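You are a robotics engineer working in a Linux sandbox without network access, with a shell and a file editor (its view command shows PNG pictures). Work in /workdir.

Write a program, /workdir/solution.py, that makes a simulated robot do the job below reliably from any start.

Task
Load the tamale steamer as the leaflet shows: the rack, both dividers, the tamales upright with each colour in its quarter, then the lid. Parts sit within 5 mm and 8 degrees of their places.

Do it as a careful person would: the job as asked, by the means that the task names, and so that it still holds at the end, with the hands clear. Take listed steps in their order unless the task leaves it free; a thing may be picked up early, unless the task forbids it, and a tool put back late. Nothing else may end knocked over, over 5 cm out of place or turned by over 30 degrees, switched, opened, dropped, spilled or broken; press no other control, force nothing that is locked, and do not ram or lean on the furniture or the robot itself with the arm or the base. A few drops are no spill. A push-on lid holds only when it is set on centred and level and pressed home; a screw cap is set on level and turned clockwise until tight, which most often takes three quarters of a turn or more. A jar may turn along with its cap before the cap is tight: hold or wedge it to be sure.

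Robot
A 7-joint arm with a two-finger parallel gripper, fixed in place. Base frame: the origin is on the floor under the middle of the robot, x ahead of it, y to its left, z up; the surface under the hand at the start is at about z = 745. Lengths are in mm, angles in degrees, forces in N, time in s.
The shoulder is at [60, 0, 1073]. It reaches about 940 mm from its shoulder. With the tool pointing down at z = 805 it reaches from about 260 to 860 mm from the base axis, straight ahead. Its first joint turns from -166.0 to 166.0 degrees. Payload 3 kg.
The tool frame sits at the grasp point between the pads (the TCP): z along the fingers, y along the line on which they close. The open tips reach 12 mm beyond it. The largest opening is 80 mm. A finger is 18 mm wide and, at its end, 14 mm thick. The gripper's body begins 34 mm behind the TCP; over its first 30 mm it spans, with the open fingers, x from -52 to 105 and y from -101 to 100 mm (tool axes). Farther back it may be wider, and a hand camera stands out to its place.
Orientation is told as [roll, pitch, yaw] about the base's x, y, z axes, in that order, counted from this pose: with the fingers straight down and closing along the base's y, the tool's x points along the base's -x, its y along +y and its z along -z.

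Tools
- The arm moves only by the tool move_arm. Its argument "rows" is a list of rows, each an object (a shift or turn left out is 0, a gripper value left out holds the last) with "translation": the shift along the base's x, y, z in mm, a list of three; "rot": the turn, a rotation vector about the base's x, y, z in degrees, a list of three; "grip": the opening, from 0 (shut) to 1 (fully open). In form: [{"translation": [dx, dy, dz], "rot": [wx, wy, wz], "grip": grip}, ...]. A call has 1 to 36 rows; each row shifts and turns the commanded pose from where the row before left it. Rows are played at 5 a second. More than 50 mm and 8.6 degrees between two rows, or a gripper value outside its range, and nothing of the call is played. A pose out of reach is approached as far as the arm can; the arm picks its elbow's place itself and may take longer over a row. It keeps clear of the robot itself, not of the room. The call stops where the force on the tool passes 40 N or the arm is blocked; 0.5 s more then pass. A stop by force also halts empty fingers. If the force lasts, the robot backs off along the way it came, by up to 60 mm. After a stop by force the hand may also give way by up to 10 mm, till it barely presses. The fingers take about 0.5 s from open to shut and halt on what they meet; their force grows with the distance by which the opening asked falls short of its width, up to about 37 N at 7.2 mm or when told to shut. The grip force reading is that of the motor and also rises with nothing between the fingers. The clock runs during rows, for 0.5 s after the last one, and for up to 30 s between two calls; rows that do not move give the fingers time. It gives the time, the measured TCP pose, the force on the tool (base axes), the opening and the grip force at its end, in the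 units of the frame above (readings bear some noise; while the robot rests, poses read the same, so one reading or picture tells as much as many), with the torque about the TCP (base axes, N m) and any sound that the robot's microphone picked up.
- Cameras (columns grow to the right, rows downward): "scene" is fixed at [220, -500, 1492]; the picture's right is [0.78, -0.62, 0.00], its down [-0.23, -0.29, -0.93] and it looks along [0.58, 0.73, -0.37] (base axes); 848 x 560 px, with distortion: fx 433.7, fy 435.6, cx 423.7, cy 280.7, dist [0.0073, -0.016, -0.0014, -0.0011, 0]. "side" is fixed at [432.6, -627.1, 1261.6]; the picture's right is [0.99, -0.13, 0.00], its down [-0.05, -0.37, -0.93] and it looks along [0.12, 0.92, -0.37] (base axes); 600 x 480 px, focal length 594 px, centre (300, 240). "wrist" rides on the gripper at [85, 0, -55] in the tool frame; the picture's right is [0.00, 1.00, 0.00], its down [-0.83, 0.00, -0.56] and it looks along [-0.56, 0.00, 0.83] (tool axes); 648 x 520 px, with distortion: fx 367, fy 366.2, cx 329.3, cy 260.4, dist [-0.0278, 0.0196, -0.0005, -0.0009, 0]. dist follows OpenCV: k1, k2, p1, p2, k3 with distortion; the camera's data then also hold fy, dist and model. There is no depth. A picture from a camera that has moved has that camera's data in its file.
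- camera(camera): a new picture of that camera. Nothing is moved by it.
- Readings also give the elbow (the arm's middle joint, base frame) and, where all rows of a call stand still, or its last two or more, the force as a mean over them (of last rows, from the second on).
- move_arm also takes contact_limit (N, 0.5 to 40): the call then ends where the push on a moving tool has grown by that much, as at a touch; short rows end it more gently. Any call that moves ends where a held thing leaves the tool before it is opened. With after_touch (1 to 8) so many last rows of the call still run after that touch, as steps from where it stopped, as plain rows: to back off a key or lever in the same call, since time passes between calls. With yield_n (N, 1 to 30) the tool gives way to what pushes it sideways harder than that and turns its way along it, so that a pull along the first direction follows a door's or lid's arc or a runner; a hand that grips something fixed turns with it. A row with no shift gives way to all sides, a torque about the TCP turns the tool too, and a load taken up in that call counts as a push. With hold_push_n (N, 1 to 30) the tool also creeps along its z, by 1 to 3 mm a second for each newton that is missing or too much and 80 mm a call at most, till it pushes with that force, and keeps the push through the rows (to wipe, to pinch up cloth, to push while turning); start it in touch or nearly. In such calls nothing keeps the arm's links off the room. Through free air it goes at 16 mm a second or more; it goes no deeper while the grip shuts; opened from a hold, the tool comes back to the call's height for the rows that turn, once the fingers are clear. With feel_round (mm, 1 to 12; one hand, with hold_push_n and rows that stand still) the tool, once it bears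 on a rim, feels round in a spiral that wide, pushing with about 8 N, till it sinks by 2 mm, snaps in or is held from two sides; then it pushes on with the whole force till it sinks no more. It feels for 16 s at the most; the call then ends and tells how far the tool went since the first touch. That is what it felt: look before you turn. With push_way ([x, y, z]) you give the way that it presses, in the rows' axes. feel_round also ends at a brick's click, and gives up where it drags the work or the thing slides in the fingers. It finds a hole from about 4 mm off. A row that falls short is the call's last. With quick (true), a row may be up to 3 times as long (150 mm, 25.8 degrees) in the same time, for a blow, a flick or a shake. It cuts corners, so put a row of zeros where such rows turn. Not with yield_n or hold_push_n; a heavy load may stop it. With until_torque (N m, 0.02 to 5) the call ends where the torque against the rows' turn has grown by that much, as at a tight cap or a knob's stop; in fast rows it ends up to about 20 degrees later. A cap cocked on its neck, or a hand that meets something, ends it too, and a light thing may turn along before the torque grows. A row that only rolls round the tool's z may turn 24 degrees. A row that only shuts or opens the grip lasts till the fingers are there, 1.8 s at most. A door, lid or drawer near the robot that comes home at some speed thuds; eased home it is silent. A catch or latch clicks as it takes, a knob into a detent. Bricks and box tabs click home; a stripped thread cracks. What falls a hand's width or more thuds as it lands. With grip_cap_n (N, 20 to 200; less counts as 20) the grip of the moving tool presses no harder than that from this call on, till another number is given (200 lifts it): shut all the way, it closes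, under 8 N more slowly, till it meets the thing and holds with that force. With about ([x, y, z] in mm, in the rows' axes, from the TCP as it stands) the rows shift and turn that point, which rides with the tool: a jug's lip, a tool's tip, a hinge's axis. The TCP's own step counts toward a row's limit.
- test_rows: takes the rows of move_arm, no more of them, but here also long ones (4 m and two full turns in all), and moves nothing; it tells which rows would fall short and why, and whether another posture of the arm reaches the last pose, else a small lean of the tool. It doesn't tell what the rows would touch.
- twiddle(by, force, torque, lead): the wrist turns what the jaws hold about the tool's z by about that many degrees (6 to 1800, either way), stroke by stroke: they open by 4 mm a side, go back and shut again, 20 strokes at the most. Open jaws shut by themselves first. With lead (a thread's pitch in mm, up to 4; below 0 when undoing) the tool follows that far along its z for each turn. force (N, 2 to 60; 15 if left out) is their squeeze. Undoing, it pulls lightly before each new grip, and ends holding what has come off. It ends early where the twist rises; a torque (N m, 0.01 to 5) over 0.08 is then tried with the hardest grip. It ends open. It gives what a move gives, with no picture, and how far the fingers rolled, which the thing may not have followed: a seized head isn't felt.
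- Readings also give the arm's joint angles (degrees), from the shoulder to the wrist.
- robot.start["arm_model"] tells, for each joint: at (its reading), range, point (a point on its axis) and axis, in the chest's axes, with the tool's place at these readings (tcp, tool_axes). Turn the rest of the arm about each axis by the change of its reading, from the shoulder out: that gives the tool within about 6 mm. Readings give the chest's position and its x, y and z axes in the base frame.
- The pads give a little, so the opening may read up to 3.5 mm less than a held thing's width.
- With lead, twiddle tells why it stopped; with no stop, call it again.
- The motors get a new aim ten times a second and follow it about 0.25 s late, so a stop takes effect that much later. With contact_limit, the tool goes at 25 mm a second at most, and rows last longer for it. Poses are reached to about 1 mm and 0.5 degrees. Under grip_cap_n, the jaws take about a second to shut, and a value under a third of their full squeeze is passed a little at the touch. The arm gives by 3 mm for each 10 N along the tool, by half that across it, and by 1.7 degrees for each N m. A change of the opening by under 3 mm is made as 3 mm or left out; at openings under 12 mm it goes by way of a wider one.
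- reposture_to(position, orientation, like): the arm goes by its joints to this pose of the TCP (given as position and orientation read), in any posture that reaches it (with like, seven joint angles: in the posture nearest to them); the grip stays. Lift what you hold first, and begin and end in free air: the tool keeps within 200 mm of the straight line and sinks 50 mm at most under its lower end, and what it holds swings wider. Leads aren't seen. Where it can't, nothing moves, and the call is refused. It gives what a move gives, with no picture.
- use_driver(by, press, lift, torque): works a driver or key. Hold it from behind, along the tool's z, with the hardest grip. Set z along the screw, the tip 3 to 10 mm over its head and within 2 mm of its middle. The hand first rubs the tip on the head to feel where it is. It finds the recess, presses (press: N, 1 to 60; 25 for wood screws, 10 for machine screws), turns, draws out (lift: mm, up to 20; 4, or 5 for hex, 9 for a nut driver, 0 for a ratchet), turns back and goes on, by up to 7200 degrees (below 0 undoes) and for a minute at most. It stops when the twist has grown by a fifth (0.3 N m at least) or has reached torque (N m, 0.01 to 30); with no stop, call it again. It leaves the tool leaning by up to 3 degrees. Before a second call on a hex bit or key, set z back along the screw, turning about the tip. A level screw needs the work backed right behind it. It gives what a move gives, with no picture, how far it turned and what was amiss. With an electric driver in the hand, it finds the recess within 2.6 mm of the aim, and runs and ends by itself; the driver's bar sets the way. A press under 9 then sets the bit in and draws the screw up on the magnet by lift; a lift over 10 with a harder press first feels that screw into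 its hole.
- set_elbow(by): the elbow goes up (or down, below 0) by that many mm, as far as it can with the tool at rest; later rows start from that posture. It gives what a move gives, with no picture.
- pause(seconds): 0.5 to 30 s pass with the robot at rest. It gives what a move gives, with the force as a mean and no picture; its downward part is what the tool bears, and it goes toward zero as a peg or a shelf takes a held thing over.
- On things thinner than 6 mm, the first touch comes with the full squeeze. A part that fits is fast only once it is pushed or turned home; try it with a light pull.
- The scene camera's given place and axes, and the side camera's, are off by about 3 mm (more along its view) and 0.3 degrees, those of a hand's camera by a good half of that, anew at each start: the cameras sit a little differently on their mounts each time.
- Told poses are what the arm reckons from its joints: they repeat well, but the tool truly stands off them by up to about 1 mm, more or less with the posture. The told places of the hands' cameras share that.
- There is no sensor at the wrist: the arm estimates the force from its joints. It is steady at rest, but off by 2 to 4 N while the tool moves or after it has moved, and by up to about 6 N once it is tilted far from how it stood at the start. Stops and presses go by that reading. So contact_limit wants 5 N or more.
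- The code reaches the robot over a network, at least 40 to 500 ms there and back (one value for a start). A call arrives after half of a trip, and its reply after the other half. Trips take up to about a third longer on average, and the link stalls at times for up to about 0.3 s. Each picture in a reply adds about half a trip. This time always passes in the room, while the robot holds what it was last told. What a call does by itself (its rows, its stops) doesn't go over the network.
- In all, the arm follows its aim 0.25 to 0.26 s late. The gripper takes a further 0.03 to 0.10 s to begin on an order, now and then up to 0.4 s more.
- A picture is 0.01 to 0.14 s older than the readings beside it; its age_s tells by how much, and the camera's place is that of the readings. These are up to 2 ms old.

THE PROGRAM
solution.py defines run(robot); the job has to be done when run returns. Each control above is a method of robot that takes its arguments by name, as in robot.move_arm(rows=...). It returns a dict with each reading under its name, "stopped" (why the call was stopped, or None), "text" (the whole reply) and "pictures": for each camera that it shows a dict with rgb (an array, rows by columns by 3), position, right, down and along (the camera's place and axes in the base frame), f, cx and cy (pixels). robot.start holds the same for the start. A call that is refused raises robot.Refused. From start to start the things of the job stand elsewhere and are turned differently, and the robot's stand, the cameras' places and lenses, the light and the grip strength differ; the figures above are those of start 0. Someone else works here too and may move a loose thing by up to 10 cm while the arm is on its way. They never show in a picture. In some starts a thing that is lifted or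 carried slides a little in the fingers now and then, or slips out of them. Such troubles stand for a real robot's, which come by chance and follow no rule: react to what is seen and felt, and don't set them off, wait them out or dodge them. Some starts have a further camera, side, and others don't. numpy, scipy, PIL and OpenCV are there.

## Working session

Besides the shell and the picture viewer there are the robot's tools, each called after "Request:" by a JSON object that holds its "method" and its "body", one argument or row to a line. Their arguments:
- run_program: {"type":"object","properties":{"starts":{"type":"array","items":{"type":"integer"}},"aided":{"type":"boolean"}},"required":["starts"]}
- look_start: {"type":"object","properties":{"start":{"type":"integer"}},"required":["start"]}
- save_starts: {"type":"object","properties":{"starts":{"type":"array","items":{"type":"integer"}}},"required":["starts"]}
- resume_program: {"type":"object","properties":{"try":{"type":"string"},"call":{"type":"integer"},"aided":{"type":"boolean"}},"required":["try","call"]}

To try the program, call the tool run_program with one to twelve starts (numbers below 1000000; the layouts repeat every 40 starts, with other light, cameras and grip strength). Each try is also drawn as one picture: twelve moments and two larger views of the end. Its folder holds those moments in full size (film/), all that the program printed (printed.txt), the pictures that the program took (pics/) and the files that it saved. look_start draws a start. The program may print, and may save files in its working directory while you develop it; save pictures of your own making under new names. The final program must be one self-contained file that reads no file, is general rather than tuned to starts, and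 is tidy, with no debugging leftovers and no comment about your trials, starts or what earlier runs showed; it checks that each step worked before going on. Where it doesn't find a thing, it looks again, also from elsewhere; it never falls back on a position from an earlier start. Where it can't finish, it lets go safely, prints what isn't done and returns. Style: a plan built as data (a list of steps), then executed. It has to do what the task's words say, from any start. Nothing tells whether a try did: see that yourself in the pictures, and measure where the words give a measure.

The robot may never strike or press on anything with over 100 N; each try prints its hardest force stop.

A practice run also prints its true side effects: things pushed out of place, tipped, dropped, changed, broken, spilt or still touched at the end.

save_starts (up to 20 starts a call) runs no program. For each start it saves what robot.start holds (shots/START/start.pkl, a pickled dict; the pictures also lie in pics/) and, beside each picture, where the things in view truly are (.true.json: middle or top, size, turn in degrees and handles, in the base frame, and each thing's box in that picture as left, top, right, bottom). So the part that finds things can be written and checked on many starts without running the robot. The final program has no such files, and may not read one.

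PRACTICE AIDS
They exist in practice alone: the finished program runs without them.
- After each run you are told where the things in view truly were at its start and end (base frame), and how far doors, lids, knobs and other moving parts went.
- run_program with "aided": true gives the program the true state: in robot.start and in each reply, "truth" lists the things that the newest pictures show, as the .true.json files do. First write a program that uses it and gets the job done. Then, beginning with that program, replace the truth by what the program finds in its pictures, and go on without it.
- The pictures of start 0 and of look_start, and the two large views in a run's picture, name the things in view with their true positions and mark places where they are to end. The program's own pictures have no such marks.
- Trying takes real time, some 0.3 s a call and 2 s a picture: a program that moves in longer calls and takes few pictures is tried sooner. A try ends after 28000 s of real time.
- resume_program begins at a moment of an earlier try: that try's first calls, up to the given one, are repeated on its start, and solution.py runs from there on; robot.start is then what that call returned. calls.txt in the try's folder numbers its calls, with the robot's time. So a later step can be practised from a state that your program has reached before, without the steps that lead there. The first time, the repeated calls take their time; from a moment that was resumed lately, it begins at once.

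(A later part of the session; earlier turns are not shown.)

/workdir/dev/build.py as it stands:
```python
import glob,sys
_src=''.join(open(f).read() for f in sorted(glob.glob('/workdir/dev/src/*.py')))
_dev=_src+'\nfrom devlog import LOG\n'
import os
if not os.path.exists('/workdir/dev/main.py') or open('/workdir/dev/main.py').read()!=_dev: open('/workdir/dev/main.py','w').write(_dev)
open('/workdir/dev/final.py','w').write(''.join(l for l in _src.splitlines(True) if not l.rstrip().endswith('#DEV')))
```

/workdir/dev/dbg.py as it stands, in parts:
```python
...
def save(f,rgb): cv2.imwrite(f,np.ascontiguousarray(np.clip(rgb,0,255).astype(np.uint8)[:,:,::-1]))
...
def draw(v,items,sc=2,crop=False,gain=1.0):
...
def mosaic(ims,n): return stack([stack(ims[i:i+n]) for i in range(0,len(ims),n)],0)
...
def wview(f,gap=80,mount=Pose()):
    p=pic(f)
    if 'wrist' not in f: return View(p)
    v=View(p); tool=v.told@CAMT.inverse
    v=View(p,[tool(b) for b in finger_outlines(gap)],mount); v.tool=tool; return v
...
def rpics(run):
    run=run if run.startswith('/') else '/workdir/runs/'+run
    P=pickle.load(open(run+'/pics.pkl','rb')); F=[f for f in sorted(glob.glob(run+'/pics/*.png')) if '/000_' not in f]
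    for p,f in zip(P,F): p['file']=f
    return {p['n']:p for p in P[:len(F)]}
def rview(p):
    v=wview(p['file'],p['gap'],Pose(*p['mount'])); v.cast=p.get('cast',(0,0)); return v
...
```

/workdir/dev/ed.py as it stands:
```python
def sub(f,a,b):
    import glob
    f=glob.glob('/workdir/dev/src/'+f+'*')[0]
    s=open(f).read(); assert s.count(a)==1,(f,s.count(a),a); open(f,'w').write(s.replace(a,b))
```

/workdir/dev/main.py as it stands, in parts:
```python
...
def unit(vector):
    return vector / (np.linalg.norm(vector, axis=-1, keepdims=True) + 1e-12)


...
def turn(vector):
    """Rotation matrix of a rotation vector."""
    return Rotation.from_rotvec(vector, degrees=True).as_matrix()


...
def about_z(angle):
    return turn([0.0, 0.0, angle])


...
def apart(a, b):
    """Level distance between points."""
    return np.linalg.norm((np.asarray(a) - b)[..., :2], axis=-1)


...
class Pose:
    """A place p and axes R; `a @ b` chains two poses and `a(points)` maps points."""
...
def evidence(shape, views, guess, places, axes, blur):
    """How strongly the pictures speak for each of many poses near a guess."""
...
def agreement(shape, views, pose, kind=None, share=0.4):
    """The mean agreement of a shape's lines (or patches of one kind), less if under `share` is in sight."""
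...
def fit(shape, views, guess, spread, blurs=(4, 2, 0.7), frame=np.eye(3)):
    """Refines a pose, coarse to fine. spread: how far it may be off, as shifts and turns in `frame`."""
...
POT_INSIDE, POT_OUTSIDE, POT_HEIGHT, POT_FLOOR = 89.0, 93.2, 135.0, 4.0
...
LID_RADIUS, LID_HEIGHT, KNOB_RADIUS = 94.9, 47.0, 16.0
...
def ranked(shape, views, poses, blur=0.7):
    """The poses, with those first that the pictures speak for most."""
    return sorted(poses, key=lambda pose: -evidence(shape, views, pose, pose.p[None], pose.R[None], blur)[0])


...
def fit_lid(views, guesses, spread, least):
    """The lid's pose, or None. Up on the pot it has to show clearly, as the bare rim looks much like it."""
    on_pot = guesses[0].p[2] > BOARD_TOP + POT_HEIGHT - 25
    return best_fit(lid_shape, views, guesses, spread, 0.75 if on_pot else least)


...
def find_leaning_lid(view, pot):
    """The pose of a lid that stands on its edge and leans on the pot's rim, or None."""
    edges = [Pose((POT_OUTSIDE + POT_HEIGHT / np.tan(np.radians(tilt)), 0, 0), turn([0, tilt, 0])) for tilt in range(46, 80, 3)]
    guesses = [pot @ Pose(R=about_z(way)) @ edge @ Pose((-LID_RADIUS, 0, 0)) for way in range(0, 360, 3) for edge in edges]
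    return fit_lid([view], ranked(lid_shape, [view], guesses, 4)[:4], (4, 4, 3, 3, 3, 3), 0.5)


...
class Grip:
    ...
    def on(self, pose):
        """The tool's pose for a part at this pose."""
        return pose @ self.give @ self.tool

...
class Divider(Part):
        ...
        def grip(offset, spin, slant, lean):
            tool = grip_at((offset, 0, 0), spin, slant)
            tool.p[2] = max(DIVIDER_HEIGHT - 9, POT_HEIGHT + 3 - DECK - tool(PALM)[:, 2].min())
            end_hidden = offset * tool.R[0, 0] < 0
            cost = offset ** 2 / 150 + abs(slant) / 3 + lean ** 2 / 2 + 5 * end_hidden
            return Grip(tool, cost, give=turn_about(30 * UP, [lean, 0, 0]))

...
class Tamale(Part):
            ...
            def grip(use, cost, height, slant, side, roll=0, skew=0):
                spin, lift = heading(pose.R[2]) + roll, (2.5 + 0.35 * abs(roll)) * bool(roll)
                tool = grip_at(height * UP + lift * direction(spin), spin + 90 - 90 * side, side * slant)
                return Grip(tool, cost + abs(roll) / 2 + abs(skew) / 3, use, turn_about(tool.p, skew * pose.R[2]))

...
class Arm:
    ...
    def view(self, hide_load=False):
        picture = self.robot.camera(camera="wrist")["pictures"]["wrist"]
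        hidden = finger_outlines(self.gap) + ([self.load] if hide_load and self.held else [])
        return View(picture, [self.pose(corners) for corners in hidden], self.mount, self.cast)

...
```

```bash
cd /workdir/dev; cat > t16.py <<'EOF'
from dbg import *
import time
ims=[]
for f,pot in (('/workdir/runs/032_start0/pics/589_wrist.png',Pose((579.0,298.5,754))),('/workdir/runs/032_start3/pics/518_wrist.png',Pose((498.6,301.5,754)))):
    v=wview(f)
    edges = [Pose((POT_OUTSIDE + POT_HEIGHT / np.tan(np.radians(tilt)), 0, 0), turn([0, tilt, 0])) for tilt in range(46, 80, 3)]
    guesses = [pot @ Pose(R=about_z(way)) @ edge @ Pose((-LID_RADIUS, 0, 0)) for way in range(0, 360, 3) for edge in edges]
    guesses=[g for g in guesses if agreement(lid_shape,[v],g,'dark')>0.5]
    print(len(guesses))
    G=ranked(lid_shape,[v],guesses,4)[:6]
    F=[fit(lid_shape,[v],g,(4,4,3,3,3,3)) for g in G]
    for g,p in zip(G,F): print(g((0,0,23.5)),round(g.tilt),p((0,0,23.5)),round(p.tilt),round(float(agreement(lid_shape,[v],p)),2),round(float(agreement(lid_shape,[v],p,'dark')),2),evidence(lid_shape,[v],p,p.p[None],p.R[None],0.7))
    ims.append(draw(v,[(lid_shape,ranked(lid_shape,[v],F)[0])],1.2))
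save('m1.png',mosaic(ims,2))
EOF
python3 t16.py
```

```text
42
[658.38 189.24 850.54] 67 [664.96 184.88 839.46] 57 0.68 0.39 [68.36]
[663.99 193.54 850.54] 67 [664.99 184.91 839.55] 57 0.67 0.38 [67.84]
[461.6  181.1  841.04] 49 [456.68 181.69 838.58] 57 0.3 1.0 [21.57]
[455.62 187.4  841.04] 49 [446.92 192.12 839.33] 57 0.31 1.0 [22.82]
[467.9  175.12 841.04] 49 [465.13 173.   837.78] 57 0.3 1.0 [21.95]
[449.97 194.01 841.04] 49 [445.14 193.84 836.21] 67 0.44 1.0 [41.89]
20
[596.67 213.2  851.21] 70 [598.97 211.31 841.67] 63 0.68 0.43 [70.]
[594.61 215.05 851.62] 73 [598.97 211.31 841.75] 63 0.68 0.43 [69.77]
[599.01 220.19 851.62] 73 [598.95 211.33 841.69] 63 0.68 0.44 [70.05]
[589.96 210.14 851.62] 73 [598.95 211.36 841.68] 63 0.69 0.45 [70.51]
[588.19 211.91 851.77] 76 [598.92 211.32 841.66] 63 0.68 0.45 [69.99]
[597.07 221.76 851.77] 76 [598.98 211.34 841.83] 63 0.68 0.43 [69.72]
```

View /workdir/dev/m1.png

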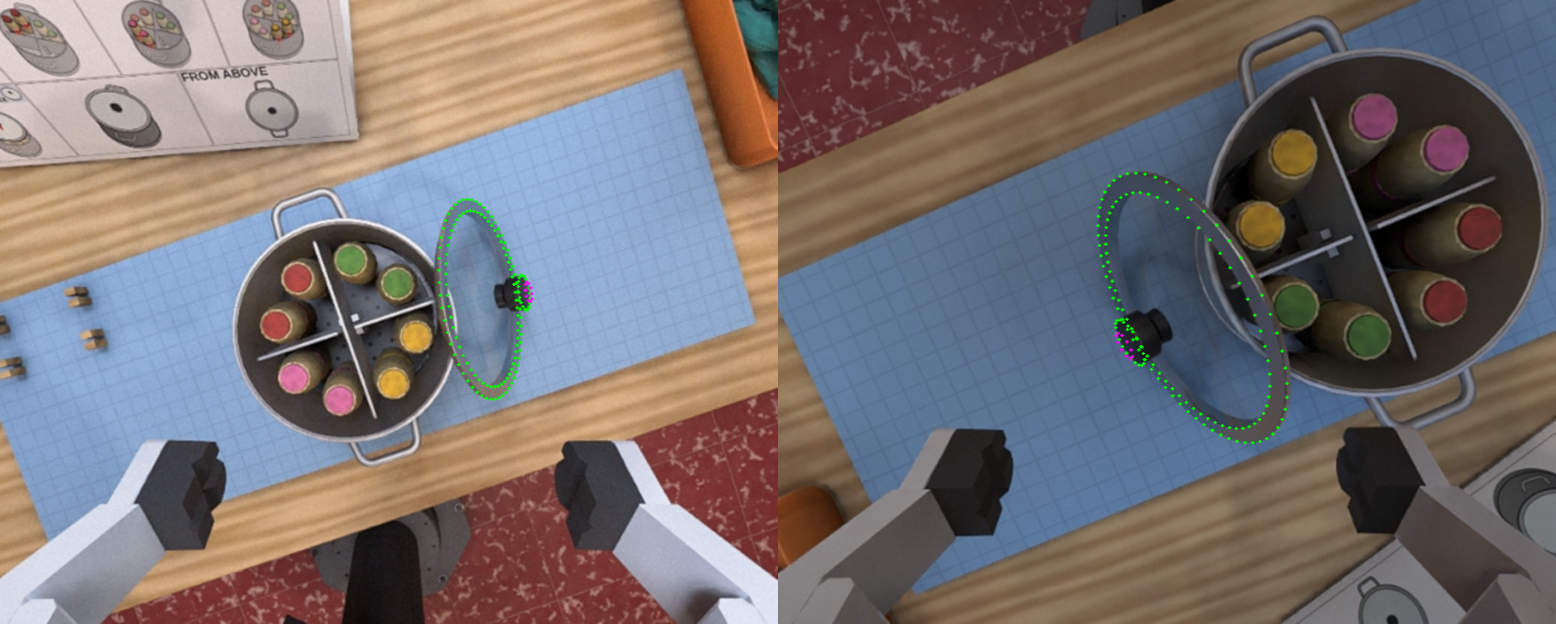

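```bash
cd /workdir/dev; cat > /tmp/e.py <<'EOF'
import sys; sys.path.insert(0,'/workdir/dev')
from ed import sub
sub('35','''    return fit_lid([view], ranked(lid_shape, [view], guesses, 4)[:4], (4, 4, 3, 3, 3, 3), 0.5)
''','''    guesses = [guess for guess in guesses if agreement(lid_shape, [view], guess, "dark") > 0.25]
    return fit_lid([view], ranked(lid_shape, [view], guesses, 4)[:6], (4, 4, 3, 3, 3, 3), 0.55) if guesses else None
''')
EOF
python3 /tmp/e.py; python3 build.py
cat > t16.py <<'EOF'
from dbg import *
import time
for f,pot in (('/workdir/runs/032_start0/pics/589_wrist.png',Pose((579.0,298.5,754))),('/workdir/runs/032_start3/pics/518_wrist.png',Pose((498.6,301.5,754)))):
    v=wview(f)
    t=time.time(); p=find_leaning_lid(v,pot); print(time.time()-t)
    if p: print(p((0,0,23.5)),round(p.tilt),round(float(agreement(lid_shape,[v],p)),2),round(float(agreement(lid_shape,[v],p,'dark')),2))
# false positives: pictures of loaded pots with no leaning lid
n=0
for run in sorted(glob.glob('/workdir/runs/026_start*')):
    P=rpics(run); L=[p for p in P.values() if any(f['name']=='pot' and f['pose'] for f in p.get('fits',[])) and not p['held']]
    for p in L[-3:-1]+L[:1]:
        pot=Pose(*[f for f in p['fits'] if f['name']=='pot'][0]['pose']); v=rview(p); q=find_leaning_lid(v,pot); n+=1
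        if q: print('FALSE',run,p['n'],q.p,q.tilt,agreement(lid_shape,[v],q))
print(n)
EOF
python3 t16.py
cat > hook.py <<'EOF'
# forced drop of the lid beside the pot
import numpy as np
_follow = main.Arm.follow; left = {'lid': 1}; rng = []
def follow(self, poses):
    h = self.held
    if h and left.get(h.name) and len(poses) > 8 and main.apart(poses[0].p, poses[-1].p) > 100:
        if not rng: rng.append(np.random.default_rng(int(abs(self.pose.p[0]*1000+self.pose.p[1]*77))))
        left[h.name] -= 1
        d = np.array([main.apart(p.p, poses[-1].p) for p in poses]); want = rng[0].uniform(45, 165)
        k = int(np.argmin(abs(d - want)))
        _follow(self, poses[:k+1]); devlog.LOG.say('FORCED drop', h.name, d[k])
        self.held = None; self.grip(60); self.held = h; self.grip(0)
    return _follow(self, poses)
main.Arm.follow = follow
main.TRIES = 4
EOF
cat ../solution.py | head -3
```

```text
1.6184170246124268
[665.   184.85 839.32] 57 0.68 0.38
1.37111496925354
[598.95 211.36 841.68] 63 0.69 0.45
FALSE /workdir/runs/026_start130 351 [682.69 481.6  844.85] 69.42806478029821 0.8020083080296809
FALSE /workdir/runs/026_start130 354 [683.39 482.8  840.77] 69.4580991433421 0.8041182402381557
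FALSE /workdir/runs/026_start130 38 [683.36 482.22 842.41] 69.5313873720049 0.797712370199655
FALSE /workdir/runs/026_start69 343 [359.3  249.47 842.81] 67.14193026415472 0.9297714887663846
FALSE /workdir/runs/026_start69 346 [354.07 255.84 843.98] 67.10021848321827 0.9327693002737344
FALSE /workdir/runs/026_start69 27 [357.48 253.3  846.42] 67.13746539075548 0.9327185417849193
FALSE /workdir/runs/026_start70 281 [ 669.83 -137.58  845.84] 67.43368446584579 0.754840398265333
FALSE /workdir/runs/026_start70 284 [ 669.88 -135.65  846.04] 67.36160348733036 0.7494396962430568
FALSE /workdir/runs/026_start70 25 [ 672.16 -134.76  839.76] 67.17391199795999 0.7830420546854705
FALSE /workdir/runs/026_start74 296 [630.03 464.58 833.6 ] 67.03726391793138 0.7501615177674238
FALSE /workdir/runs/026_start74 299 [630.43 462.75 836.2 ] 66.97537411868154 0.7319921673329187
FALSE /workdir/runs/026_start77 280 [ 758.13 -129.6   837.15] 60.93293853348692 1.0123927749171273
FALSE /workdir/runs/026_start77 283 [ 757.73 -141.91  837.51] 60.89493673189714 1.0385084541586291
FALSE /workdir/runs/026_start77 27 [ 756.42 -133.56  840.28] 60.847343638473056 0.9977132886337868
FALSE /workdir/runs/026_start78 278 [553.2  396.05 828.15] 59.370046923149765 1.1349776995644252
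FALSE /workdir/runs/026_start78 281 [554.36 396.69 826.09] 59.3719653836084 1.1344014503441717
FALSE /workdir/runs/026_start78 25 [546.93 402.82 827.28] 59.17078011066169 1.1366510935850258
FALSE /workdir/runs/026_start79 278 [ 428.36 -215.41  838.3 ] 66.26615162561353 1.1081050966247072
FALSE /workdir/runs/026_start79 281 [ 428.5  -215.29  838.65] 66.26085447978637 1.1047355353988795
FALSE /workdir/runs/026_start79 25 [ 431.03 -195.66  848.08] 66.92549925400476 1.0636113988955804
36
import sys,os; sys.path.insert(0,'/workdir/dev')
import main, devlog, time
if os.path.exists('/workdir/dev/hook.py'): exec(open('/workdir/dev/hook.py').read())
```

```bash
cd /workdir/dev; cat > /tmp/e.py <<'EOF'
import sys; sys.path.insert(0,'/workdir/dev')
from ed import sub
sub('35','''    """The pose of a lid that stands on its edge and leans on the pot's rim, or None."""
''','''    """The pose of a lid that stands on its edge and leans on the pot's rim, or None.

    Its knob has to show, and its face too, as any straight line looks like a lid seen edge on."""
    def shows(pose):
        return pose.axis @ unit(view.camera.p - pose.p) > 0.18 and agreement(lid_shape, [view], pose, "dark") > 0.25

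''')
sub('35','''    guesses = [guess for guess in guesses if agreement(lid_shape, [view], guess, "dark") > 0.25]
    return fit_lid([view], ranked(lid_shape, [view], guesses, 4)[:6], (4, 4, 3, 3, 3, 3), 0.55) if guesses else None
''','''    guesses = ranked(lid_shape, [view], filter(shows, guesses), 4)[:6]
    lid = guesses and fit_lid([view], guesses, (4, 4, 3, 3, 3, 3), 0.55)
    return lid if lid and shows(lid) else None
''')
EOF
python3 /tmp/e.py; python3 build.py; python3 t16.py
```

```text
1.0866878032684326
[665.   184.85 839.32] 57 0.68 0.38
0.9501323699951172
[598.95 211.36 841.68] 63 0.69 0.45
36
```

Request:
{"method": "run_program", "body": {
  "starts": [0,3,9,13,17,25,28,37],
  "aided": true
}}

```text
start 0: the program ran to its end; ended at 780 s after 381 calls; force stops 0; side effects: none; picture: runs/033_start0/film.png
truly, at the start (base frame, mm): small tamale pot middle [578.0, 298.0, 821.0], turned -46.0 degrees; steamer rack middle [224.0, 553.0, 786.0], turned -149.0 degrees; lower divider middle [397.0, 590.0, 799.0], turned -46.0 degrees; upper divider middle [433.0, 625.0, 799.0], turned -46.0 degrees; frozen green tamale middle [488.0, 441.0, 804.0], turned -46.0 degrees; frozen green tamale middle [703.0, 161.0, 804.0], turned 26.0 degrees; frozen red tamale middle [334.0, 271.0, 795.0], turned 122.0 degrees; frozen red tamale middle [538.0, 533.0, 804.0], turned -134.0 degrees; frozen pink tamale middle [794.0, 244.0, 804.0], turned -45.0 degrees; frozen pink tamale middle [437.0, 391.0, 804.0], turned -46.0 degrees; frozen yellow tamale middle [602.0, 79.0, 804.0], turned 53.0 degrees; frozen yellow tamale middle [844.0, 217.0, 804.0], turned -42.0 degrees; glass steamer lid middle [806.0, 66.0, 777.0], turned -46.0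 degrees; blue board middle [578.0, 298.0, 760.0], turned -46.0 degrees
truly, at the end (base frame, mm): small tamale pot middle [578.0, 298.0, 821.0], turned -46.0 degrees; steamer rack middle [578.0, 299.0, 794.0], turned -135.0 degrees; lower divider middle [578.0, 300.0, 827.0], turned -45.0 degrees; upper divider middle [577.0, 300.0, 827.0], turned -135.0 degrees; frozen green tamale middle [635.0, 277.0, 832.0], turned -25.0 degrees; frozen green tamale middle [635.0, 319.0, 832.0], turned -26.0 degrees; frozen red tamale middle [601.0, 354.0, 832.0], turned 121.0 degrees; frozen red tamale middle [558.0, 353.0, 832.0], turned -74.0 degrees; frozen pink tamale middle [522.0, 277.0, 832.0], turned -118.0 degrees; frozen pink tamale middle [523.0, 322.0, 832.0], turned -49.0 degrees; frozen yellow tamale middle [556.0, 243.0, 832.0], turned 61.0 degrees; frozen yellow tamale middle [600.0, 241.0, 832.0], turned -127.0 degrees; glass steamer lid middle [578.0, 298.0, 905.0], turned -36.0 degrees; blue board middle [578.0, 298.0, 760.0], turned -46.0 degrees; steamer leaflet middle [740.0, 615.0, 878.0], turned -60.0 degrees
stand the second red tamale in: the red tamale slipped out of the fingers
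put the lid on: the lid slipped out of the fingers
The steamer is loaded.

start 3: the program ran to its end; ended at 794 s after 371 calls; force stops 0; side effects: none; picture: runs/033_start3/film.png
truly, at the start (base frame, mm): small tamale pot middle [499.0, 300.0, 821.0], turned -45.0 degrees; steamer rack middle [158.0, 490.0, 786.0], turned 175.0 degrees; lower divider middle [315.0, 590.0, 799.0], turned -45.0 degrees; upper divider middle [350.0, 626.0, 799.0], turned -45.0 degrees; frozen green tamale middle [431.0, 463.0, 804.0], turned 67.0 degrees; frozen green tamale middle [839.0, 279.0, 764.0], turned 134.0 degrees; frozen red tamale middle [260.0, 295.0, 795.0], turned 159.0 degrees; frozen red tamale middle [461.0, 532.0, 804.0], turned 50.0 degrees; frozen pink tamale middle [561.0, 181.0, 804.0], turned 18.0 degrees; frozen pink tamale middle [356.0, 392.0, 804.0], turned -45.0 degrees; frozen yellow tamale middle [506.0, 112.0, 804.0], turned -77.0 degrees; frozen yellow tamale middle [692.0, 260.0, 804.0], turned -45.0 degrees; glass steamer lid middle [748.0, 71.0, 777.0], turned -134.0 degrees
truly, at the end (base frame, mm): small tamale pot middle [499.0, 300.0, 821.0], turned -45.0 degrees; steamer rack middle [499.0, 301.0, 794.0], turned 135.0 degrees; lower divider middle [499.0, 301.0, 827.0], turned -45.0 degrees; upper divider middle [498.0, 301.0, 827.0], turned -135.0 degrees; frozen green tamale middle [554.0, 279.0, 832.0], turned 136.0 degrees; frozen green tamale middle [555.0, 324.0, 832.0], turned 80.0 degrees; frozen red tamale middle [521.0, 357.0, 832.0], turned -141.0 degrees; frozen red tamale middle [476.0, 357.0, 832.0], turned 150.0 degrees; frozen pink tamale middle [443.0, 279.0, 832.0], turned -33.0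 degrees; frozen pink tamale middle [443.0, 323.0, 832.0], turned -48.0 degrees; frozen yellow tamale middle [477.0, 245.0, 832.0], turned -44.0 degrees; frozen yellow tamale middle [521.0, 245.0, 832.0], turned 60.0 degrees; glass steamer lid middle [498.0, 300.0, 905.0], turned -144.0 degrees; blue board middle [499.0, 300.0, 760.0], turned -45.0 degrees; steamer leaflet middle [681.0, 603.0, 878.0], turned -30.0 degrees
put the lid on: the lid slipped out of the fingers
The steamer is loaded.

start 9: the program ran to its end; ended at 741 s after 381 calls; force stops 0; side effects: none; picture: runs/033_start9/film.png
truly, at the start (base frame, mm): small tamale pot middle [342.0, -568.0, 821.0], turned 47.0 degrees; steamer rack middle [513.0, -225.0, 790.0], turned 82.0 degrees; lower divider middle [626.0, -350.0, 799.0], turned -135.0 degrees; upper divider middle [661.0, -385.0, 799.0], turned -135.0 degrees; frozen green tamale middle [478.0, -442.0, 804.0], turned -135.0 degrees; frozen green tamale middle [77.0, -610.0, 804.0], turned -140.0 degrees; frozen red tamale middle [221.0, -368.0, 795.0], turned 87.0 degrees; frozen red tamale middle [663.0, -534.0, 795.0], turned -95.0 degrees; frozen pink tamale middle [215.0, -658.0, 804.0], turned 75.0 degrees; frozen pink tamale middle [407.0, -415.0, 804.0], turned -172.0 degrees; frozen yellow tamale middle [180.0, -486.0, 804.0], turned -155.0 degrees; frozen yellow tamale middle [296.0, -727.0, 804.0], turned -135.0 degrees; glass steamer lid middle [106.0, -764.0, 777.0], turned -135.0 degrees
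truly, at the end (base frame, mm): small tamale pot middle [342.0, -568.0, 821.0], turned 47.0 degrees; steamer rack middle [342.0, -568.0, 794.0], turned 47.0 degrees; lower divider middle [342.0, -568.0, 827.0], turned -133.0 degrees; upper divider middle [342.0, -568.0, 827.0], turned 137.0 degrees; frozen green tamale middle [322.0, -625.0, 832.0], turned -65.0 degrees; frozen green tamale middle [367.0, -624.0, 832.0], turned -175.0 degrees; frozen red tamale middle [398.0, -589.0, 832.0], turned 98.0 degrees; frozen red tamale middle [398.0, -546.0, 832.0], turned -32.0 degrees; frozen pink tamale middle [319.0, -514.0, 832.0], turned 28.0 degrees; frozen pink tamale middle [362.0, -512.0, 832.0], turned 169.0 degrees; frozen yellow tamale middle [286.0, -548.0, 832.0], turned -144.0 degrees; frozen yellow tamale middle [288.0, -592.0, 832.0], turned -140.0 degrees; glass steamer lid middle [342.0, -568.0, 905.0], turned -142.0 degrees; blue board middle [336.0, -534.0, 760.0], turned -135.0 degrees; steamer leaflet middle [539.0, -844.0, 878.0], turned -127.0 degrees
put the lid on: the fingers missed the lid
put the lid on: the lid slipped out of the fingers
The steamer is loaded.

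start 13: the program ran to its end; ended at 748 s after 361 calls; force stops 0; side effects: none; picture: runs/033_start13/film.png
truly, at the start (base frame, mm): small tamale pot middle [463.0, 407.0, 821.0], turned -45.0 degrees; steamer rack middle [94.0, 589.0, 786.0], turned 23.0 degrees; lower divider middle [279.0, 697.0, 799.0], turned -45.0 degrees; upper divider middle [315.0, 732.0, 799.0], turned -45.0 degrees; frozen green tamale middle [425.0, 616.0, 804.0], turned 60.0 degrees; frozen green tamale middle [577.0, 286.0, 804.0], turned -36.0 degrees; frozen red tamale middle [164.0, 445.0, 795.0], turned 107.0 degrees; frozen red tamale middle [438.0, 746.0, 795.0], turned -171.0 degrees; frozen pink tamale middle [763.0, 301.0, 804.0], turned -63.0 degrees; frozen pink tamale middle [321.0, 498.0, 804.0], turned -45.0 degrees; frozen yellow tamale middle [503.0, 214.0, 804.0], turned -45.0 degrees; frozen yellow tamale middle [618.0, 359.0, 804.0], turned 45.0 degrees; glass steamer lid middle [622.0, 98.0, 777.0], turned -61.0 degrees
truly, at the end (base frame, mm): small tamale pot middle [463.0, 407.0, 821.0], turned -45.0 degrees; steamer rack middle [462.0, 407.0, 794.0], turned 45.0 degrees; lower divider middle [462.0, 407.0, 827.0], turned -45.0 degrees; upper divider middle [462.0, 408.0, 827.0], turned -135.0 degrees; frozen green tamale middle [519.0, 430.0, 832.0], turned 55.0 degrees; frozen green tamale middle [518.0, 386.0, 832.0], turned 4.0 degrees; frozen red tamale middle [486.0, 463.0, 832.0], turned 152.0 degrees; frozen red tamale middle [441.0, 464.0, 832.0], turned -99.0 degrees; frozen pink tamale middle [408.0, 385.0, 832.0], turned -62.0 degrees; frozen pink tamale middle [409.0, 429.0, 832.0], turned -48.0 degrees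; frozen yellow tamale middle [442.0, 352.0, 832.0], turned -6.0 degrees; frozen yellow tamale middle [484.0, 352.0, 832.0], turned 44.0 degrees; glass steamer lid middle [463.0, 407.0, 905.0], turned -62.0 degrees; blue board middle [463.0, 407.0, 760.0], turned -45.0 degrees; steamer leaflet middle [749.0, 586.0, 878.0], turned -57.0 degrees
put the lid on: the lid slipped out of the fingers
The steamer is loaded.

start 17: the program ran to its end; ended at 819 s after 441 calls; force stops 0; side effects: none; picture: runs/033_start17/film.png
truly, at the start (base frame, mm): small tamale pot middle [499.0, 230.0, 821.0], turned -45.0 degrees; steamer rack middle [131.0, 390.0, 786.0], turned -62.0 degrees; lower divider middle [315.0, 520.0, 799.0], turned -45.0 degrees; upper divider middle [350.0, 555.0, 799.0], turned -45.0 degrees; frozen green tamale middle [299.0, 433.0, 804.0], turned -94.0 degrees; frozen green tamale middle [634.0, 166.0, 804.0], turned 140.0 degrees; frozen red tamale middle [208.0, 262.0, 795.0], turned 55.0 degrees; frozen red tamale middle [479.0, 591.0, 795.0], turned -35.0 degrees; frozen pink tamale middle [648.0, 35.0, 804.0], turned 167.0 degrees; frozen pink tamale middle [356.0, 321.0, 804.0], turned -45.0 degrees; frozen yellow tamale middle [520.0, 25.0, 804.0], turned -149.0 degrees; frozen yellow tamale middle [564.0, 112.0, 804.0], turned 131.0 degrees; glass steamer lid middle [804.0, 73.0, 777.0], turned -135.0 degrees
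truly, at the end (base frame, mm): small tamale pot middle [499.0, 230.0, 821.0], turned -45.0 degrees; steamer rack middle [497.0, 231.0, 794.0], turned -45.0 degrees; lower divider middle [497.0, 231.0, 827.0], turned -45.0 degrees; upper divider middle [498.0, 230.0, 827.0], turned -135.0 degrees; frozen green tamale middle [554.0, 207.0, 832.0], turned -139.0 degrees; frozen green tamale middle [554.0, 253.0, 832.0], turned 176.0 degrees; frozen red tamale middle [521.0, 285.0, 832.0], turned 112.0 degrees; frozen red tamale middle [476.0, 285.0, 832.0], turned 75.0 degrees; frozen pink tamale middle [442.0, 208.0, 832.0], turned 179.0 degrees; frozen pink tamale middle [442.0, 252.0, 832.0], turned -48.0 degrees; frozen yellow tamale middle [477.0, 173.0, 832.0], turned -98.0 degrees; frozen yellow tamale middle [521.0, 175.0, 832.0], turned 153.0 degrees; glass steamer lid middle [614.0, 172.0, 845.0], turned -122.0 degrees; steamer leaflet middle [724.0, 469.0, 878.0], turned -38.0 degrees
put the lid on: the lid slipped out of the fingers
put the lid on: there is no free viewpoint
put the lid on: there is no free viewpoint
put the lid on: there is no free viewpoint
Not done: put the lid on

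start 25: the program ran to its end; ended at 628 s after 346 calls; force stops 0; side effects: none; picture: runs/033_start25/film.png
truly, at the start (base frame, mm): small tamale pot middle [565.0, -90.0, 821.0], turned -90.0 degrees; steamer rack middle [413.0, 247.0, 786.0], turned -120.0 degrees; lower divider middle [640.0, 245.0, 799.0], turned -90.0 degrees; upper divider middle [690.0, 245.0, 799.0], turned -90.0 degrees; frozen green tamale middle [681.0, 46.0, 804.0], turned -94.0 degrees; frozen green tamale middle [424.0, -346.0, 804.0], turned 50.0 degrees; frozen red tamale middle [417.0, 87.0, 804.0], turned 179.0 degrees; frozen red tamale middle [690.0, 110.0, 804.0], turned -142.0 degrees; frozen pink tamale middle [601.0, -255.0, 804.0], turned -90.0 degrees; frozen pink tamale middle [528.0, 91.0, 804.0], turned 163.0 degrees; frozen yellow tamale middle [427.0, -254.0, 804.0], turned -145.0 degrees; frozen yellow tamale middle [532.0, -250.0, 804.0], turned -147.0 degrees; glass steamer lid middle [586.0, -436.0, 777.0], turned -175.0 degrees
truly, at the end (base frame, mm): small tamale pot middle [565.0, -90.0, 821.0], turned -90.0 degrees; steamer rack middle [566.0, -89.0, 794.0], turned -90.0 degrees; lower divider middle [566.0, -89.0, 827.0], turned -90.0 degrees; upper divider middle [565.0, -89.0, 827.0], turned -180.0 degrees; frozen green tamale middle [620.0, -115.0, 832.0], turned -124.0 degrees; frozen green tamale middle [589.0, -145.0, 832.0], turned 11.0 degrees; frozen red tamale middle [620.0, -65.0, 832.0], turned -133.0 degrees; frozen red tamale middle [590.0, -35.0, 832.0], turned -37.0 degrees; frozen pink tamale middle [511.0, -65.0, 832.0], turned 150.0 degrees; frozen pink tamale middle [541.0, -35.0, 832.0],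 turned 145.0 degrees; frozen yellow tamale middle [510.0, -115.0, 832.0], turned -97.0 degrees; frozen yellow tamale middle [542.0, -145.0, 832.0], turned -105.0 degrees; glass steamer lid middle [565.0, -90.0, 905.0], turned -176.0 degrees; blue board middle [565.0, -90.0, 760.0], turned -90.0 degrees; steamer leaflet middle [867.0, -125.0, 878.0], turned -84.0 degrees
put the lid on: the lid slipped out of the fingers
The steamer is loaded.

start 28: the program ran to its end; ended at 681 s after 373 calls; force stops 0; side effects: none; picture: runs/033_start28/film.png
truly, at the start (base frame, mm): small tamale pot middle [547.0, 339.0, 821.0], turned -53.0 degrees; steamer rack middle [251.0, 513.0, 786.0], turned 44.0 degrees; lower divider middle [385.0, 661.0, 799.0], turned -45.0 degrees; upper divider middle [421.0, 697.0, 799.0], turned -45.0 degrees; frozen green tamale middle [538.0, 745.0, 795.0], turned -45.0 degrees; frozen green tamale middle [639.0, 216.0, 804.0], turned -170.0 degrees; frozen red tamale middle [313.0, 371.0, 795.0], turned 169.0 degrees; frozen red tamale middle [518.0, 621.0, 804.0], turned -60.0 degrees; frozen pink tamale middle [811.0, 312.0, 804.0], turned -171.0 degrees; frozen pink tamale middle [427.0, 462.0, 804.0], turned -45.0 degrees; frozen yellow tamale middle [739.0, 288.0, 804.0], turned -5.0 degrees; frozen yellow tamale middle [771.0, 366.0, 804.0], turned -5.0 degrees; glass steamer lid middle [731.0, 68.0, 777.0], turned -134.0 degrees; blue board middle [569.0, 371.0, 760.0], turned -45.0 degrees
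truly, at the end (base frame, mm): small tamale pot middle [547.0, 339.0, 821.0], turned -53.0 degrees; steamer rack middle [547.0, 341.0, 794.0], turned 37.0 degrees; lower divider middle [546.0, 341.0, 827.0], turned -54.0 degrees; upper divider middle [546.0, 340.0, 827.0], turned -143.0 degrees; frozen green tamale middle [605.0, 354.0, 832.0], turned -51.0 degrees; frozen green tamale middle [599.0, 309.0, 832.0], turned -153.0 degrees; frozen red tamale middle [577.0, 391.0, 832.0], turned -143.0 degrees; frozen red tamale middle [533.0, 399.0, 832.0], turned 43.0 degrees; frozen pink tamale middle [489.0, 325.0, 832.0], turned -115.0 degrees; frozen pink tamale middle [495.0, 370.0, 832.0], turned -44.0 degrees; frozen yellow tamale middle [517.0, 287.0, 832.0], turned 38.0 degrees; frozen yellow tamale middle [561.0, 282.0, 832.0], turned 92.0 degrees; glass steamer lid middle [547.0, 339.0, 905.0], turned -125.0 degrees; blue board middle [569.0, 371.0, 760.0], turned -45.0 degrees; steamer leaflet middle [863.0, 562.0, 878.0], turned -52.0 degrees
put the lid on: the lid slipped out of the fingers
The steamer is loaded.

start 37: the program ran to its end; ended at 677 s after 330 calls; force stops 0; side effects: none; picture: runs/033_start37/film.png
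truly, at the start (base frame, mm): small tamale pot middle [615.0, -140.0, 821.0], turned -90.0 degrees; steamer rack middle [538.0, 292.0, 786.0], turned -152.0 degrees; lower divider middle [690.0, 195.0, 799.0], turned -90.0 degrees; upper divider middle [740.0, 195.0, 799.0], turned -90.0 degrees; frozen green tamale middle [681.0, 3.0, 804.0], turned 121.0 degrees; frozen green tamale middle [648.0, -285.0, 804.0], turned -74.0 degrees; frozen red tamale middle [518.0, -9.0, 804.0], turned -75.0 degrees; frozen red tamale middle [618.0, 129.0, 804.0], turned 150.0 degrees; frozen pink tamale middle [476.0, -392.0, 804.0], turned -144.0 degrees; frozen pink tamale middle [583.0, 55.0, 804.0], turned -104.0 degrees; frozen yellow tamale middle [509.0, -325.0, 804.0], turned -58.0 degrees; frozen yellow tamale middle [746.0, -281.0, 804.0], turned -69.0 degrees; glass steamer lid middle [615.0, -465.0, 777.0], turned -90.0 degrees
truly, at the end (base frame, mm): small tamale pot middle [615.0, -140.0, 821.0], turned -90.0 degrees; steamer rack middle [615.0, -140.0, 794.0], turned -180.0 degrees; lower divider middle [615.0, -140.0, 827.0], turned -90.0 degrees; upper divider middle [614.0, -140.0, 827.0], turned -180.0 degrees; frozen green tamale middle [638.0, -196.0, 832.0], turned -170.0 degrees; frozen green tamale middle [670.0, -164.0, 832.0], turned -31.0 degrees; frozen red tamale middle [670.0, -116.0, 832.0], turned 9.0 degrees; frozen red tamale middle [638.0, -85.0, 832.0], turned -108.0 degrees; frozen pink tamale middle [560.0, -115.0, 832.0], turned -135.0 degrees; frozen pink tamale middle [592.0, -84.0, 832.0], turned -128.0 degrees; frozen yellow tamale middle [560.0, -163.0, 832.0], turned -4.0 degrees; frozen yellow tamale middle [590.0, -196.0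, 832.0], turned 24.0 degrees; glass steamer lid middle [614.0, -139.0, 905.0], turned -84.0 degrees; blue board middle [615.0, -140.0, 760.0], turned -90.0 degrees; steamer leaflet middle [909.0, -126.0, 878.0], turned -91.0 degrees
put the lid on: the lid slipped out of the fingers
The steamer is loaded.
```

```bash
cd /workdir; for s in 0 3 9 13 17 25 28 37; do echo "--- $s"; grep -v '  mv\|world' runs/033_start$s/log.txt | sed -n '/put the lid on/,$p' | cut -c1-160 | head -24; done
```

```text
--- 0
[340] == put the lid on
[341] grip lid load [0. 0. 0.] 2.14 [ 0.  0. 43.] D681 bend59 roll2 tw72
[343] hover lid [805.3  69.5 777.5] yaw 0.0 tilt 0.0 | true [-0.7  3.5  0.5] dyaw -44.0 tilt 0 moved [-0.4  0.3 -0.6]
[351] FORCED drop lid 119.69
[353] SETBACK the lid slipped out of the fingers
[358] relocated lid [671.8 202.  842.6] yaw -45.3 tilt 62.6 | true [ 1.8  0.  -1.4] dyaw -19.3 tilt 63
[362] grip lid load [0. 0. 0.] 8.53 [ 0.  0. 43.] D694 bend67 roll18 tw63
[364] hover lid [671.5 204.5 844.2] yaw -45.8 tilt 62.6 | true [1.5 2.5 0.2] dyaw -19.8 tilt 63 moved [-0.4  2.4  1.6]
[373] held lid [577.3 300.8 937.2] yaw -45.4 tilt 0.6 | true [0.3 2.8 2.2] dyaw -9.4 tilt 1 slid [-0.4  1.2 -2.2] [-0.  -0.3  0. ]
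[381] check lid [577.9 299.4 905. ] yaw -45.5 tilt 0.1 | true [-0.1  1.4 -0. ] dyaw -9.5 tilt 0 inpot [  0.3  -0.1 127.5] 0.0
[381] end real 1127.16 cpu 77.11
--- 3
[330] == put the lid on
[331] grip lid load [0. 0. 0.] 1.77 [ 0.  0. 43.] D614 bend44 roll1 tw25
[333] hover lid [749.4  72.7 777.5] yaw 0.0 tilt 0.0 | true [1.4 1.7 0.5] dyaw 44.0 tilt 0 moved [-0.7  2.   1.7]
[341] FORCED drop lid 125.44
[343] SETBACK the lid slipped out of the fingers
[348] relocated lid [596.9 205.4 842.1] yaw -43.0 tilt 61.3 | true [ 1.9 -0.6 -0.9] dyaw 4.0 tilt 61
[352] grip lid load [0. 0. 0.] 4.91 [ 0.  0. 43.] D629 bend65 roll24 tw26
[354] hover lid [595.4 208.  842.8] yaw -42.9 tilt 61.0 | true [ 0.4  2.  -0.2] dyaw 4.1 tilt 61 moved [-1.4  2.6  0.6]
[363] held lid [497.2 303.6 937.3] yaw -44.9 tilt 0.4 | true [1.2 1.6 2.3] dyaw 9.1 tilt 1 slid [ 0.2  1.3 -2.9] [ 0.2  0.1 -0. ]
[371] check lid [498.6 302.5 905.3] yaw -44.8 tilt 1.1 | true [0.6 2.5 0.3] dyaw 9.2 tilt 0 inpot [ -0.5   0.3 127.8] -0.0
[371] end real 1135.41 cpu 72.53
--- 9
[306] == put the lid on
[307] grip lid load [0. 0. 0.] 2.35 [ 0.  0. 43.] D682 bend56 roll3 tw77
[309] hover lid [ 105.9 -762.4  777.5] yaw 0.0 tilt 0.0 | true [-0.1  1.6  0.5] dyaw -45.0 tilt 0 moved [ 1.7  1.8 -1.2]
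[310] grip lid load [0. 0. 0.] 1.64 [ 0.  0. 43.] D679 bend55 roll0 tw72
[312] hover lid [ 105.6 -762.2  777.5] yaw 0.0 tilt 0.0 | true [-0.4  1.8  0.5] dyaw -45.0 tilt 0 moved [-0.3  0.2  0. ]
[318] SETBACK the fingers missed the lid
[332] relocated lid [ 172.3 -735.3  779.1] yaw -135.0 tilt 0.5 | true [-2.7 -0.3  2.1] dyaw -0.0 tilt 0
[335] pot [ 340.6 -567.4  821.5] yaw -133.4 tilt 0.0 | true [-1.4  0.6  0.5] dyaw -0.4 tilt 0 moved [ 0.2 -0.1  0. ] q 0.52
[336] grip lid load [0. 0. 0.] 1.77 [ 0.  0. 43.] D661 bend52 roll0 tw66
[338] hover lid [ 173.8 -734.2  777.5] yaw 0.0 tilt 0.0 | true [-1.2  0.8  0.5] dyaw -45.0 tilt 0 moved [ 1.6  0.9 -1.6]
[339] grip lid load [0. 0. 0.] 1.61 [ 0.  0. 43.] D659 bend50 roll0 tw66
[341] hover lid [ 173.9 -734.2  777.5] yaw 0.0 tilt 0.0 | true [-1.1  0.8  0.5] dyaw -45.0 tilt 0 moved [0.1 0.  0. ]
[349] FORCED drop lid 131.77
[351] SETBACK the lid slipped out of the fingers
[356] relocated lid [ 239.9 -665.5  840.7] yaw -132.8 tilt 58.8 | true [-4.1 -0.5 -2.3] dyaw 12.2 tilt 59
[360] grip lid load [0. 0. 0.] 7.88 [ 0.  0. 43.] D660 bend67 roll20 tw10
[363] hover lid [ 242.  -665.4  842.1] yaw -132.8 tilt 58.8 | true [-2.  -0.4 -0.9] dyaw 12.2 tilt 59 moved [2.1 0.1 1.5]
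[372] held lid [ 340.1 -566.6  935.5] yaw -133.4 tilt 0.4 | true [-1.9  0.4  2.5] dyaw 8.6 tilt 1 slid [ 0.1 -0.8 -1.4] [-0.   0.1  0. ]
[381] check lid [ 340.1 -566.6  904.9] yaw -133.4 tilt 0.1 | true [-1.9  1.4 -0.1] dyaw 8.6 tilt 0 inpot [ -0.3  -0.9 127.4] 0.0
[381] end real 1068.52 cpu 75.21
--- 13
[320] == put the lid on
[321] grip lid load [0. 0. 0.] 1.77 [ 0.  0. 43.] D492 bend29 roll3 tw39
[323] hover lid [621.7 100.  777.5] yaw 0.0 tilt 0.0 | true [-0.3  2.   0.5] dyaw -29.0 tilt 0 moved [-0.9  2.2  0.8]
[331] FORCED drop lid 65.48
[333] SETBACK the lid slipped out of the fingers
[338] relocated lid [514.  266.4 836.7] yaw -68.4 tilt 55.1 | true [-1.  -0.6 -3.3] dyaw -22.4 tilt 55
[342] grip lid load [0. 0. 0.] 1.97 [ 0.  0. 43.] D473 bend44 roll40 tw71
[344] hover lid [514.3 269.3 840.2] yaw -68.2 tilt 55.3 | true [-0.7  2.3  0.2] dyaw -22.2 tilt 55 moved [0.3 2.9 3.5]
[353] held lid [460.1 409.3 936.7] yaw -74.6 tilt 0.6 | true [-0.9  2.3  1.7] dyaw -12.6 tilt 1 slid [ 0.7  2.  -2.6] [0.5 0.1 0. ]
[361] check lid [461.3 408.2 904. ] yaw -75.0 tilt 0.2 | true [-1.7  1.2 -1. ] dyaw -13.0 tilt 0 inpot [ -0.5   0.1 126.5] -30.0
[361] end real 1090.16 cpu 78.94
--- 17
[293] == put the lid on
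[294] grip lid load [0. 0. 0.] 1.76 [ 0.  0. 43.] D667 bend53 roll0 tw25
[296] hover lid [803.7  73.9 777.5] yaw 0.0 tilt 0.0 | true [-0.3  0.9  0.5] dyaw -45.0 tilt 0 moved [-0.6  1.2 -0.5]
[304] FORCED drop lid 115.40
[306] SETBACK the lid slipped out of the fingers
[318]   test would fall short: row 2, 3 (row 2: joint 1 at its end (1 is at the shoulder); short by 57.0 mm and 0.0 degrees; another posture of the arm reaches 
[319]   test would fall short: row 3, 4 (row 3: joint 1 at its end (1 is at the shoulder); short by 50.0 mm and 8.0 degrees; another posture of the arm reaches 
[320]   test would fall short: row 4 (row 4: joint 1 at its end (1 is at the shoulder); short by 45.0 mm and 7.0 degrees; another posture of the arm reaches the
[328]   test would fall short: row 2, 3, 4 (row 2: joint 1 at its end (1 is at the shoulder); short by 38.0 mm and 5.0 degrees; another posture of the arm reach
[329]   test would fall short: row 2, 3 (row 2: joint 1 at its end (1 is at the shoulder); short by 86.0 mm and 0.0 degrees; another posture of the arm reaches 
[330]   test would fall short: row 3, 4, 5, 6, 7 (row 3: joint 1 at its end (1 is at the shoulder); short by 22.0 mm and 8.0 degrees; another posture of the arm
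[347]   test would fall short: row 3, 4 (row 3: joint 1 at its end (1 is at the shoulder); short by 68.0 mm and 7.0 degrees; another posture of the arm reaches 
[351]   test would fall short: row 4 (row 4: joint 1 at its end (1 is at the shoulder); short by 73.0 mm and 8.0 degrees; another posture of the arm reaches the
[352]   test would fall short: row 3, 4 (row 3: joint 1 at its end (1 is at the shoulder); short by 89.0 mm and 0.0 degrees; another posture of the arm reaches 
[353]   test would fall short: row 2, 3, 4 (row 2: joint 1 at its end (1 is at the shoulder); short by 24.0 mm and 2.0 degrees; another posture of the arm reach
[354]   test would fall short: row 5, 6, 7, 8, 9 (row 5: joint 1 at its end (1 is at the shoulder); short by 55.0 mm and 18.0 degrees; another posture of the ar
[355]   test would fall short: row 8, 9, 10, 11, 12, 13, 14 (row 8: joint 1 at its end (1 is at the shoulder); short by 23.0 mm and 14.0 degrees; another postur
[356]   test would fall short: row 4, 5, 6, 7 (row 4: joint 1 at its end (1 is at the shoulder); short by 29.0 mm and 7.0 degrees; another posture of the arm re
[356] SETBACK there is no free viewpoint
[358]   test would fall short: row 11, 12 (row 11: joint 1 at its end (1 is at the shoulder); short by 4.0 mm and 2.0 degrees; another posture of the arm reache
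[392]   test would fall short: row 3, 4 (row 3: joint 1 at its end (1 is at the shoulder); short by 95.0 mm and 0.0 degrees; another posture of the arm reaches 
[393]   test would fall short: row 2, 3, 4 (row 2: joint 1 at its end (1 is at the shoulder); short by 36.0 mm and 4.0 degrees; another posture of the arm reach
[394]   test would fall short: row 8, 9, 10, 11, 12, 13, 14 (row 8: joint 1 at its end (1 is at the shoulder); short by 26.0 mm and 15.0 degrees; another postur
[395]   test would fall short: row 7, 8, 9, 10, 11, 12 (row 7: joint 1 at its end (1 is at the shoulder); short by 56.0 mm and 24.0 degrees; another posture of 
--- 25
[302] == put the lid on
[303] grip lid load [0. 0. 0.] 1.78 [ 0.  0. 43.] D604 bend42 roll2 tw29
[305] hover lid [ 588.1 -434.3  777.5] yaw 0.0 tilt 0.0 | true [2.1 1.7 0.5] dyaw -5.0 tilt 0 moved [0.7 4.  6. ]
[313] FORCED drop lid 43.61
[315] SETBACK the lid slipped out of the fingers
[320] relocated lid [ 569.6 -137.5  909.1] yaw -0.0 tilt 6.3 | true [ 1.6  2.5 -2.9] dyaw -5.0 tilt 8
[326] check lid [ 569.6 -138.8  910.5] yaw -0.0 tilt 7.8 | true [ 1.6  1.2 -1.5] dyaw -5.0 tilt 8 inpot [ 46.7   3.5 133.2] 0.0
[327] grip lid load [0. 0. 0.] 0.15 [ 0.  0. 43.] D457 bend45 roll7 tw9
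[329] hover lid [ 570.3 -138.4  912.3] yaw -0.0 tilt 8.3 | true [2.3 1.6 0.3] dyaw -5.0 tilt 8 moved [0.7 0.6 1.8]
[338] held lid [566.7 -87.1 935.4] yaw -0.2 tilt 1.0 | true [1.7 1.9 2.4] dyaw -4.2 tilt 1 slid [-0.6  1.8 -1.4] [ 0.7 -0.   0. ]
[346] check lid [565.5 -88.5 904.5] yaw -0.0 tilt 0.2 | true [ 0.5  1.5 -0.5] dyaw -4.0 tilt 0 inpot [ -0.4  -0.5 127. ] 0.0
[346] end real 958.52 cpu 77.50
--- 28
[329] == put the lid on
[330] grip lid load [0. 0. 0.] 1.78 [ 0.  0. 43.] D591 bend40 roll2 tw26
[332] hover lid [732.1  69.6 777.5] yaw 0.0 tilt 0.0 | true [1.1 1.6 0.5] dyaw 44.0 tilt 0 moved [-1.4  1.7 -1.4]
[340] FORCED drop lid 45.87
[342] SETBACK the lid slipped out of the fingers
[347] relocated lid [585.1 285.1 907. ] yaw 5.8 tilt 7.6 | true [ 0.1  1.1 -2. ] dyaw 42.8 tilt 9
[353] check lid [585.7 284.3 908.7] yaw 5.7 tilt 8.6 | true [ 0.7  0.3 -0.3] dyaw 42.7 tilt 9 inpot [ 64.6  -2.1 131.4] -31.0
[354] grip lid load [0. 0. 0.] 0.19 [ 0.  0. 43.] D519 bend47 roll8 tw62
[356] hover lid [585.4 286.5 910.5] yaw 5.7 tilt 9.2 | true [0.4 2.5 1.5] dyaw 42.7 tilt 9 moved [-0.4  2.4  1.9]
[365] held lid [547.1 340.9 936. ] yaw 6.9 tilt 0.2 | true [0.1 1.9 2. ] dyaw 41.9 tilt 0 slid [-0.2  0.1 -1. ] [ 0.2 -0.1  0. ]
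[373] check lid [546.8 339.7 904.9] yaw 6.7 tilt 0.3 | true [-0.2  0.7 -0.1] dyaw 41.7 tilt 0 inpot [  0.4  -0.2 127.4] -30.0
[373] end real 1030.58 cpu 68.71
--- 37
[289] == put the lid on
[290] grip lid load [0. 0. 0.] 1.76 [ 0.  0. 43.] D660 bend56 roll2 tw28
[292] hover lid [ 615.7 -465.3  777.5] yaw 0.0 tilt 0.0 | true [ 0.7 -0.3  0.5] dyaw 0.0 tilt 0 moved [-0.3 -2.2 -0.7]
[300] FORCED drop lid 148.19
[302] SETBACK the lid slipped out of the fingers
[307] relocated lid [ 614.4 -292.9  840. ] yaw -95.8 tilt 54.8 | true [ 0.4 -1.9 -0. ] dyaw -6.8 tilt 55
[311] grip lid load [0. 0. 0.] 4.88 [ 0.  0. 43.] D666 bend70 roll19 tw16
[313] hover lid [ 614.4 -292.   841.4] yaw -95.7 tilt 54.8 | true [ 0.4 -1.   1.4] dyaw -6.7 tilt 55 moved [0.1 0.9 1.4]
[322] held lid [ 614.3 -140.4  935.5] yaw -90.0 tilt 0.3 | true [ 0.3 -0.4  3.5] dyaw -6.0 tilt 0 slid [ 0.2 -1.  -1.2] [ 0.2 -0.1 -0. ]
[330] check lid [ 613.9 -139.   906.4] yaw -89.9 tilt 0.3 | true [-0.1 -0.   1.4] dyaw -5.9 tilt 0 inpot [ -0.8  -0.6 128.9] 0.0
[330] end real 993.50 cpu 64.49
```

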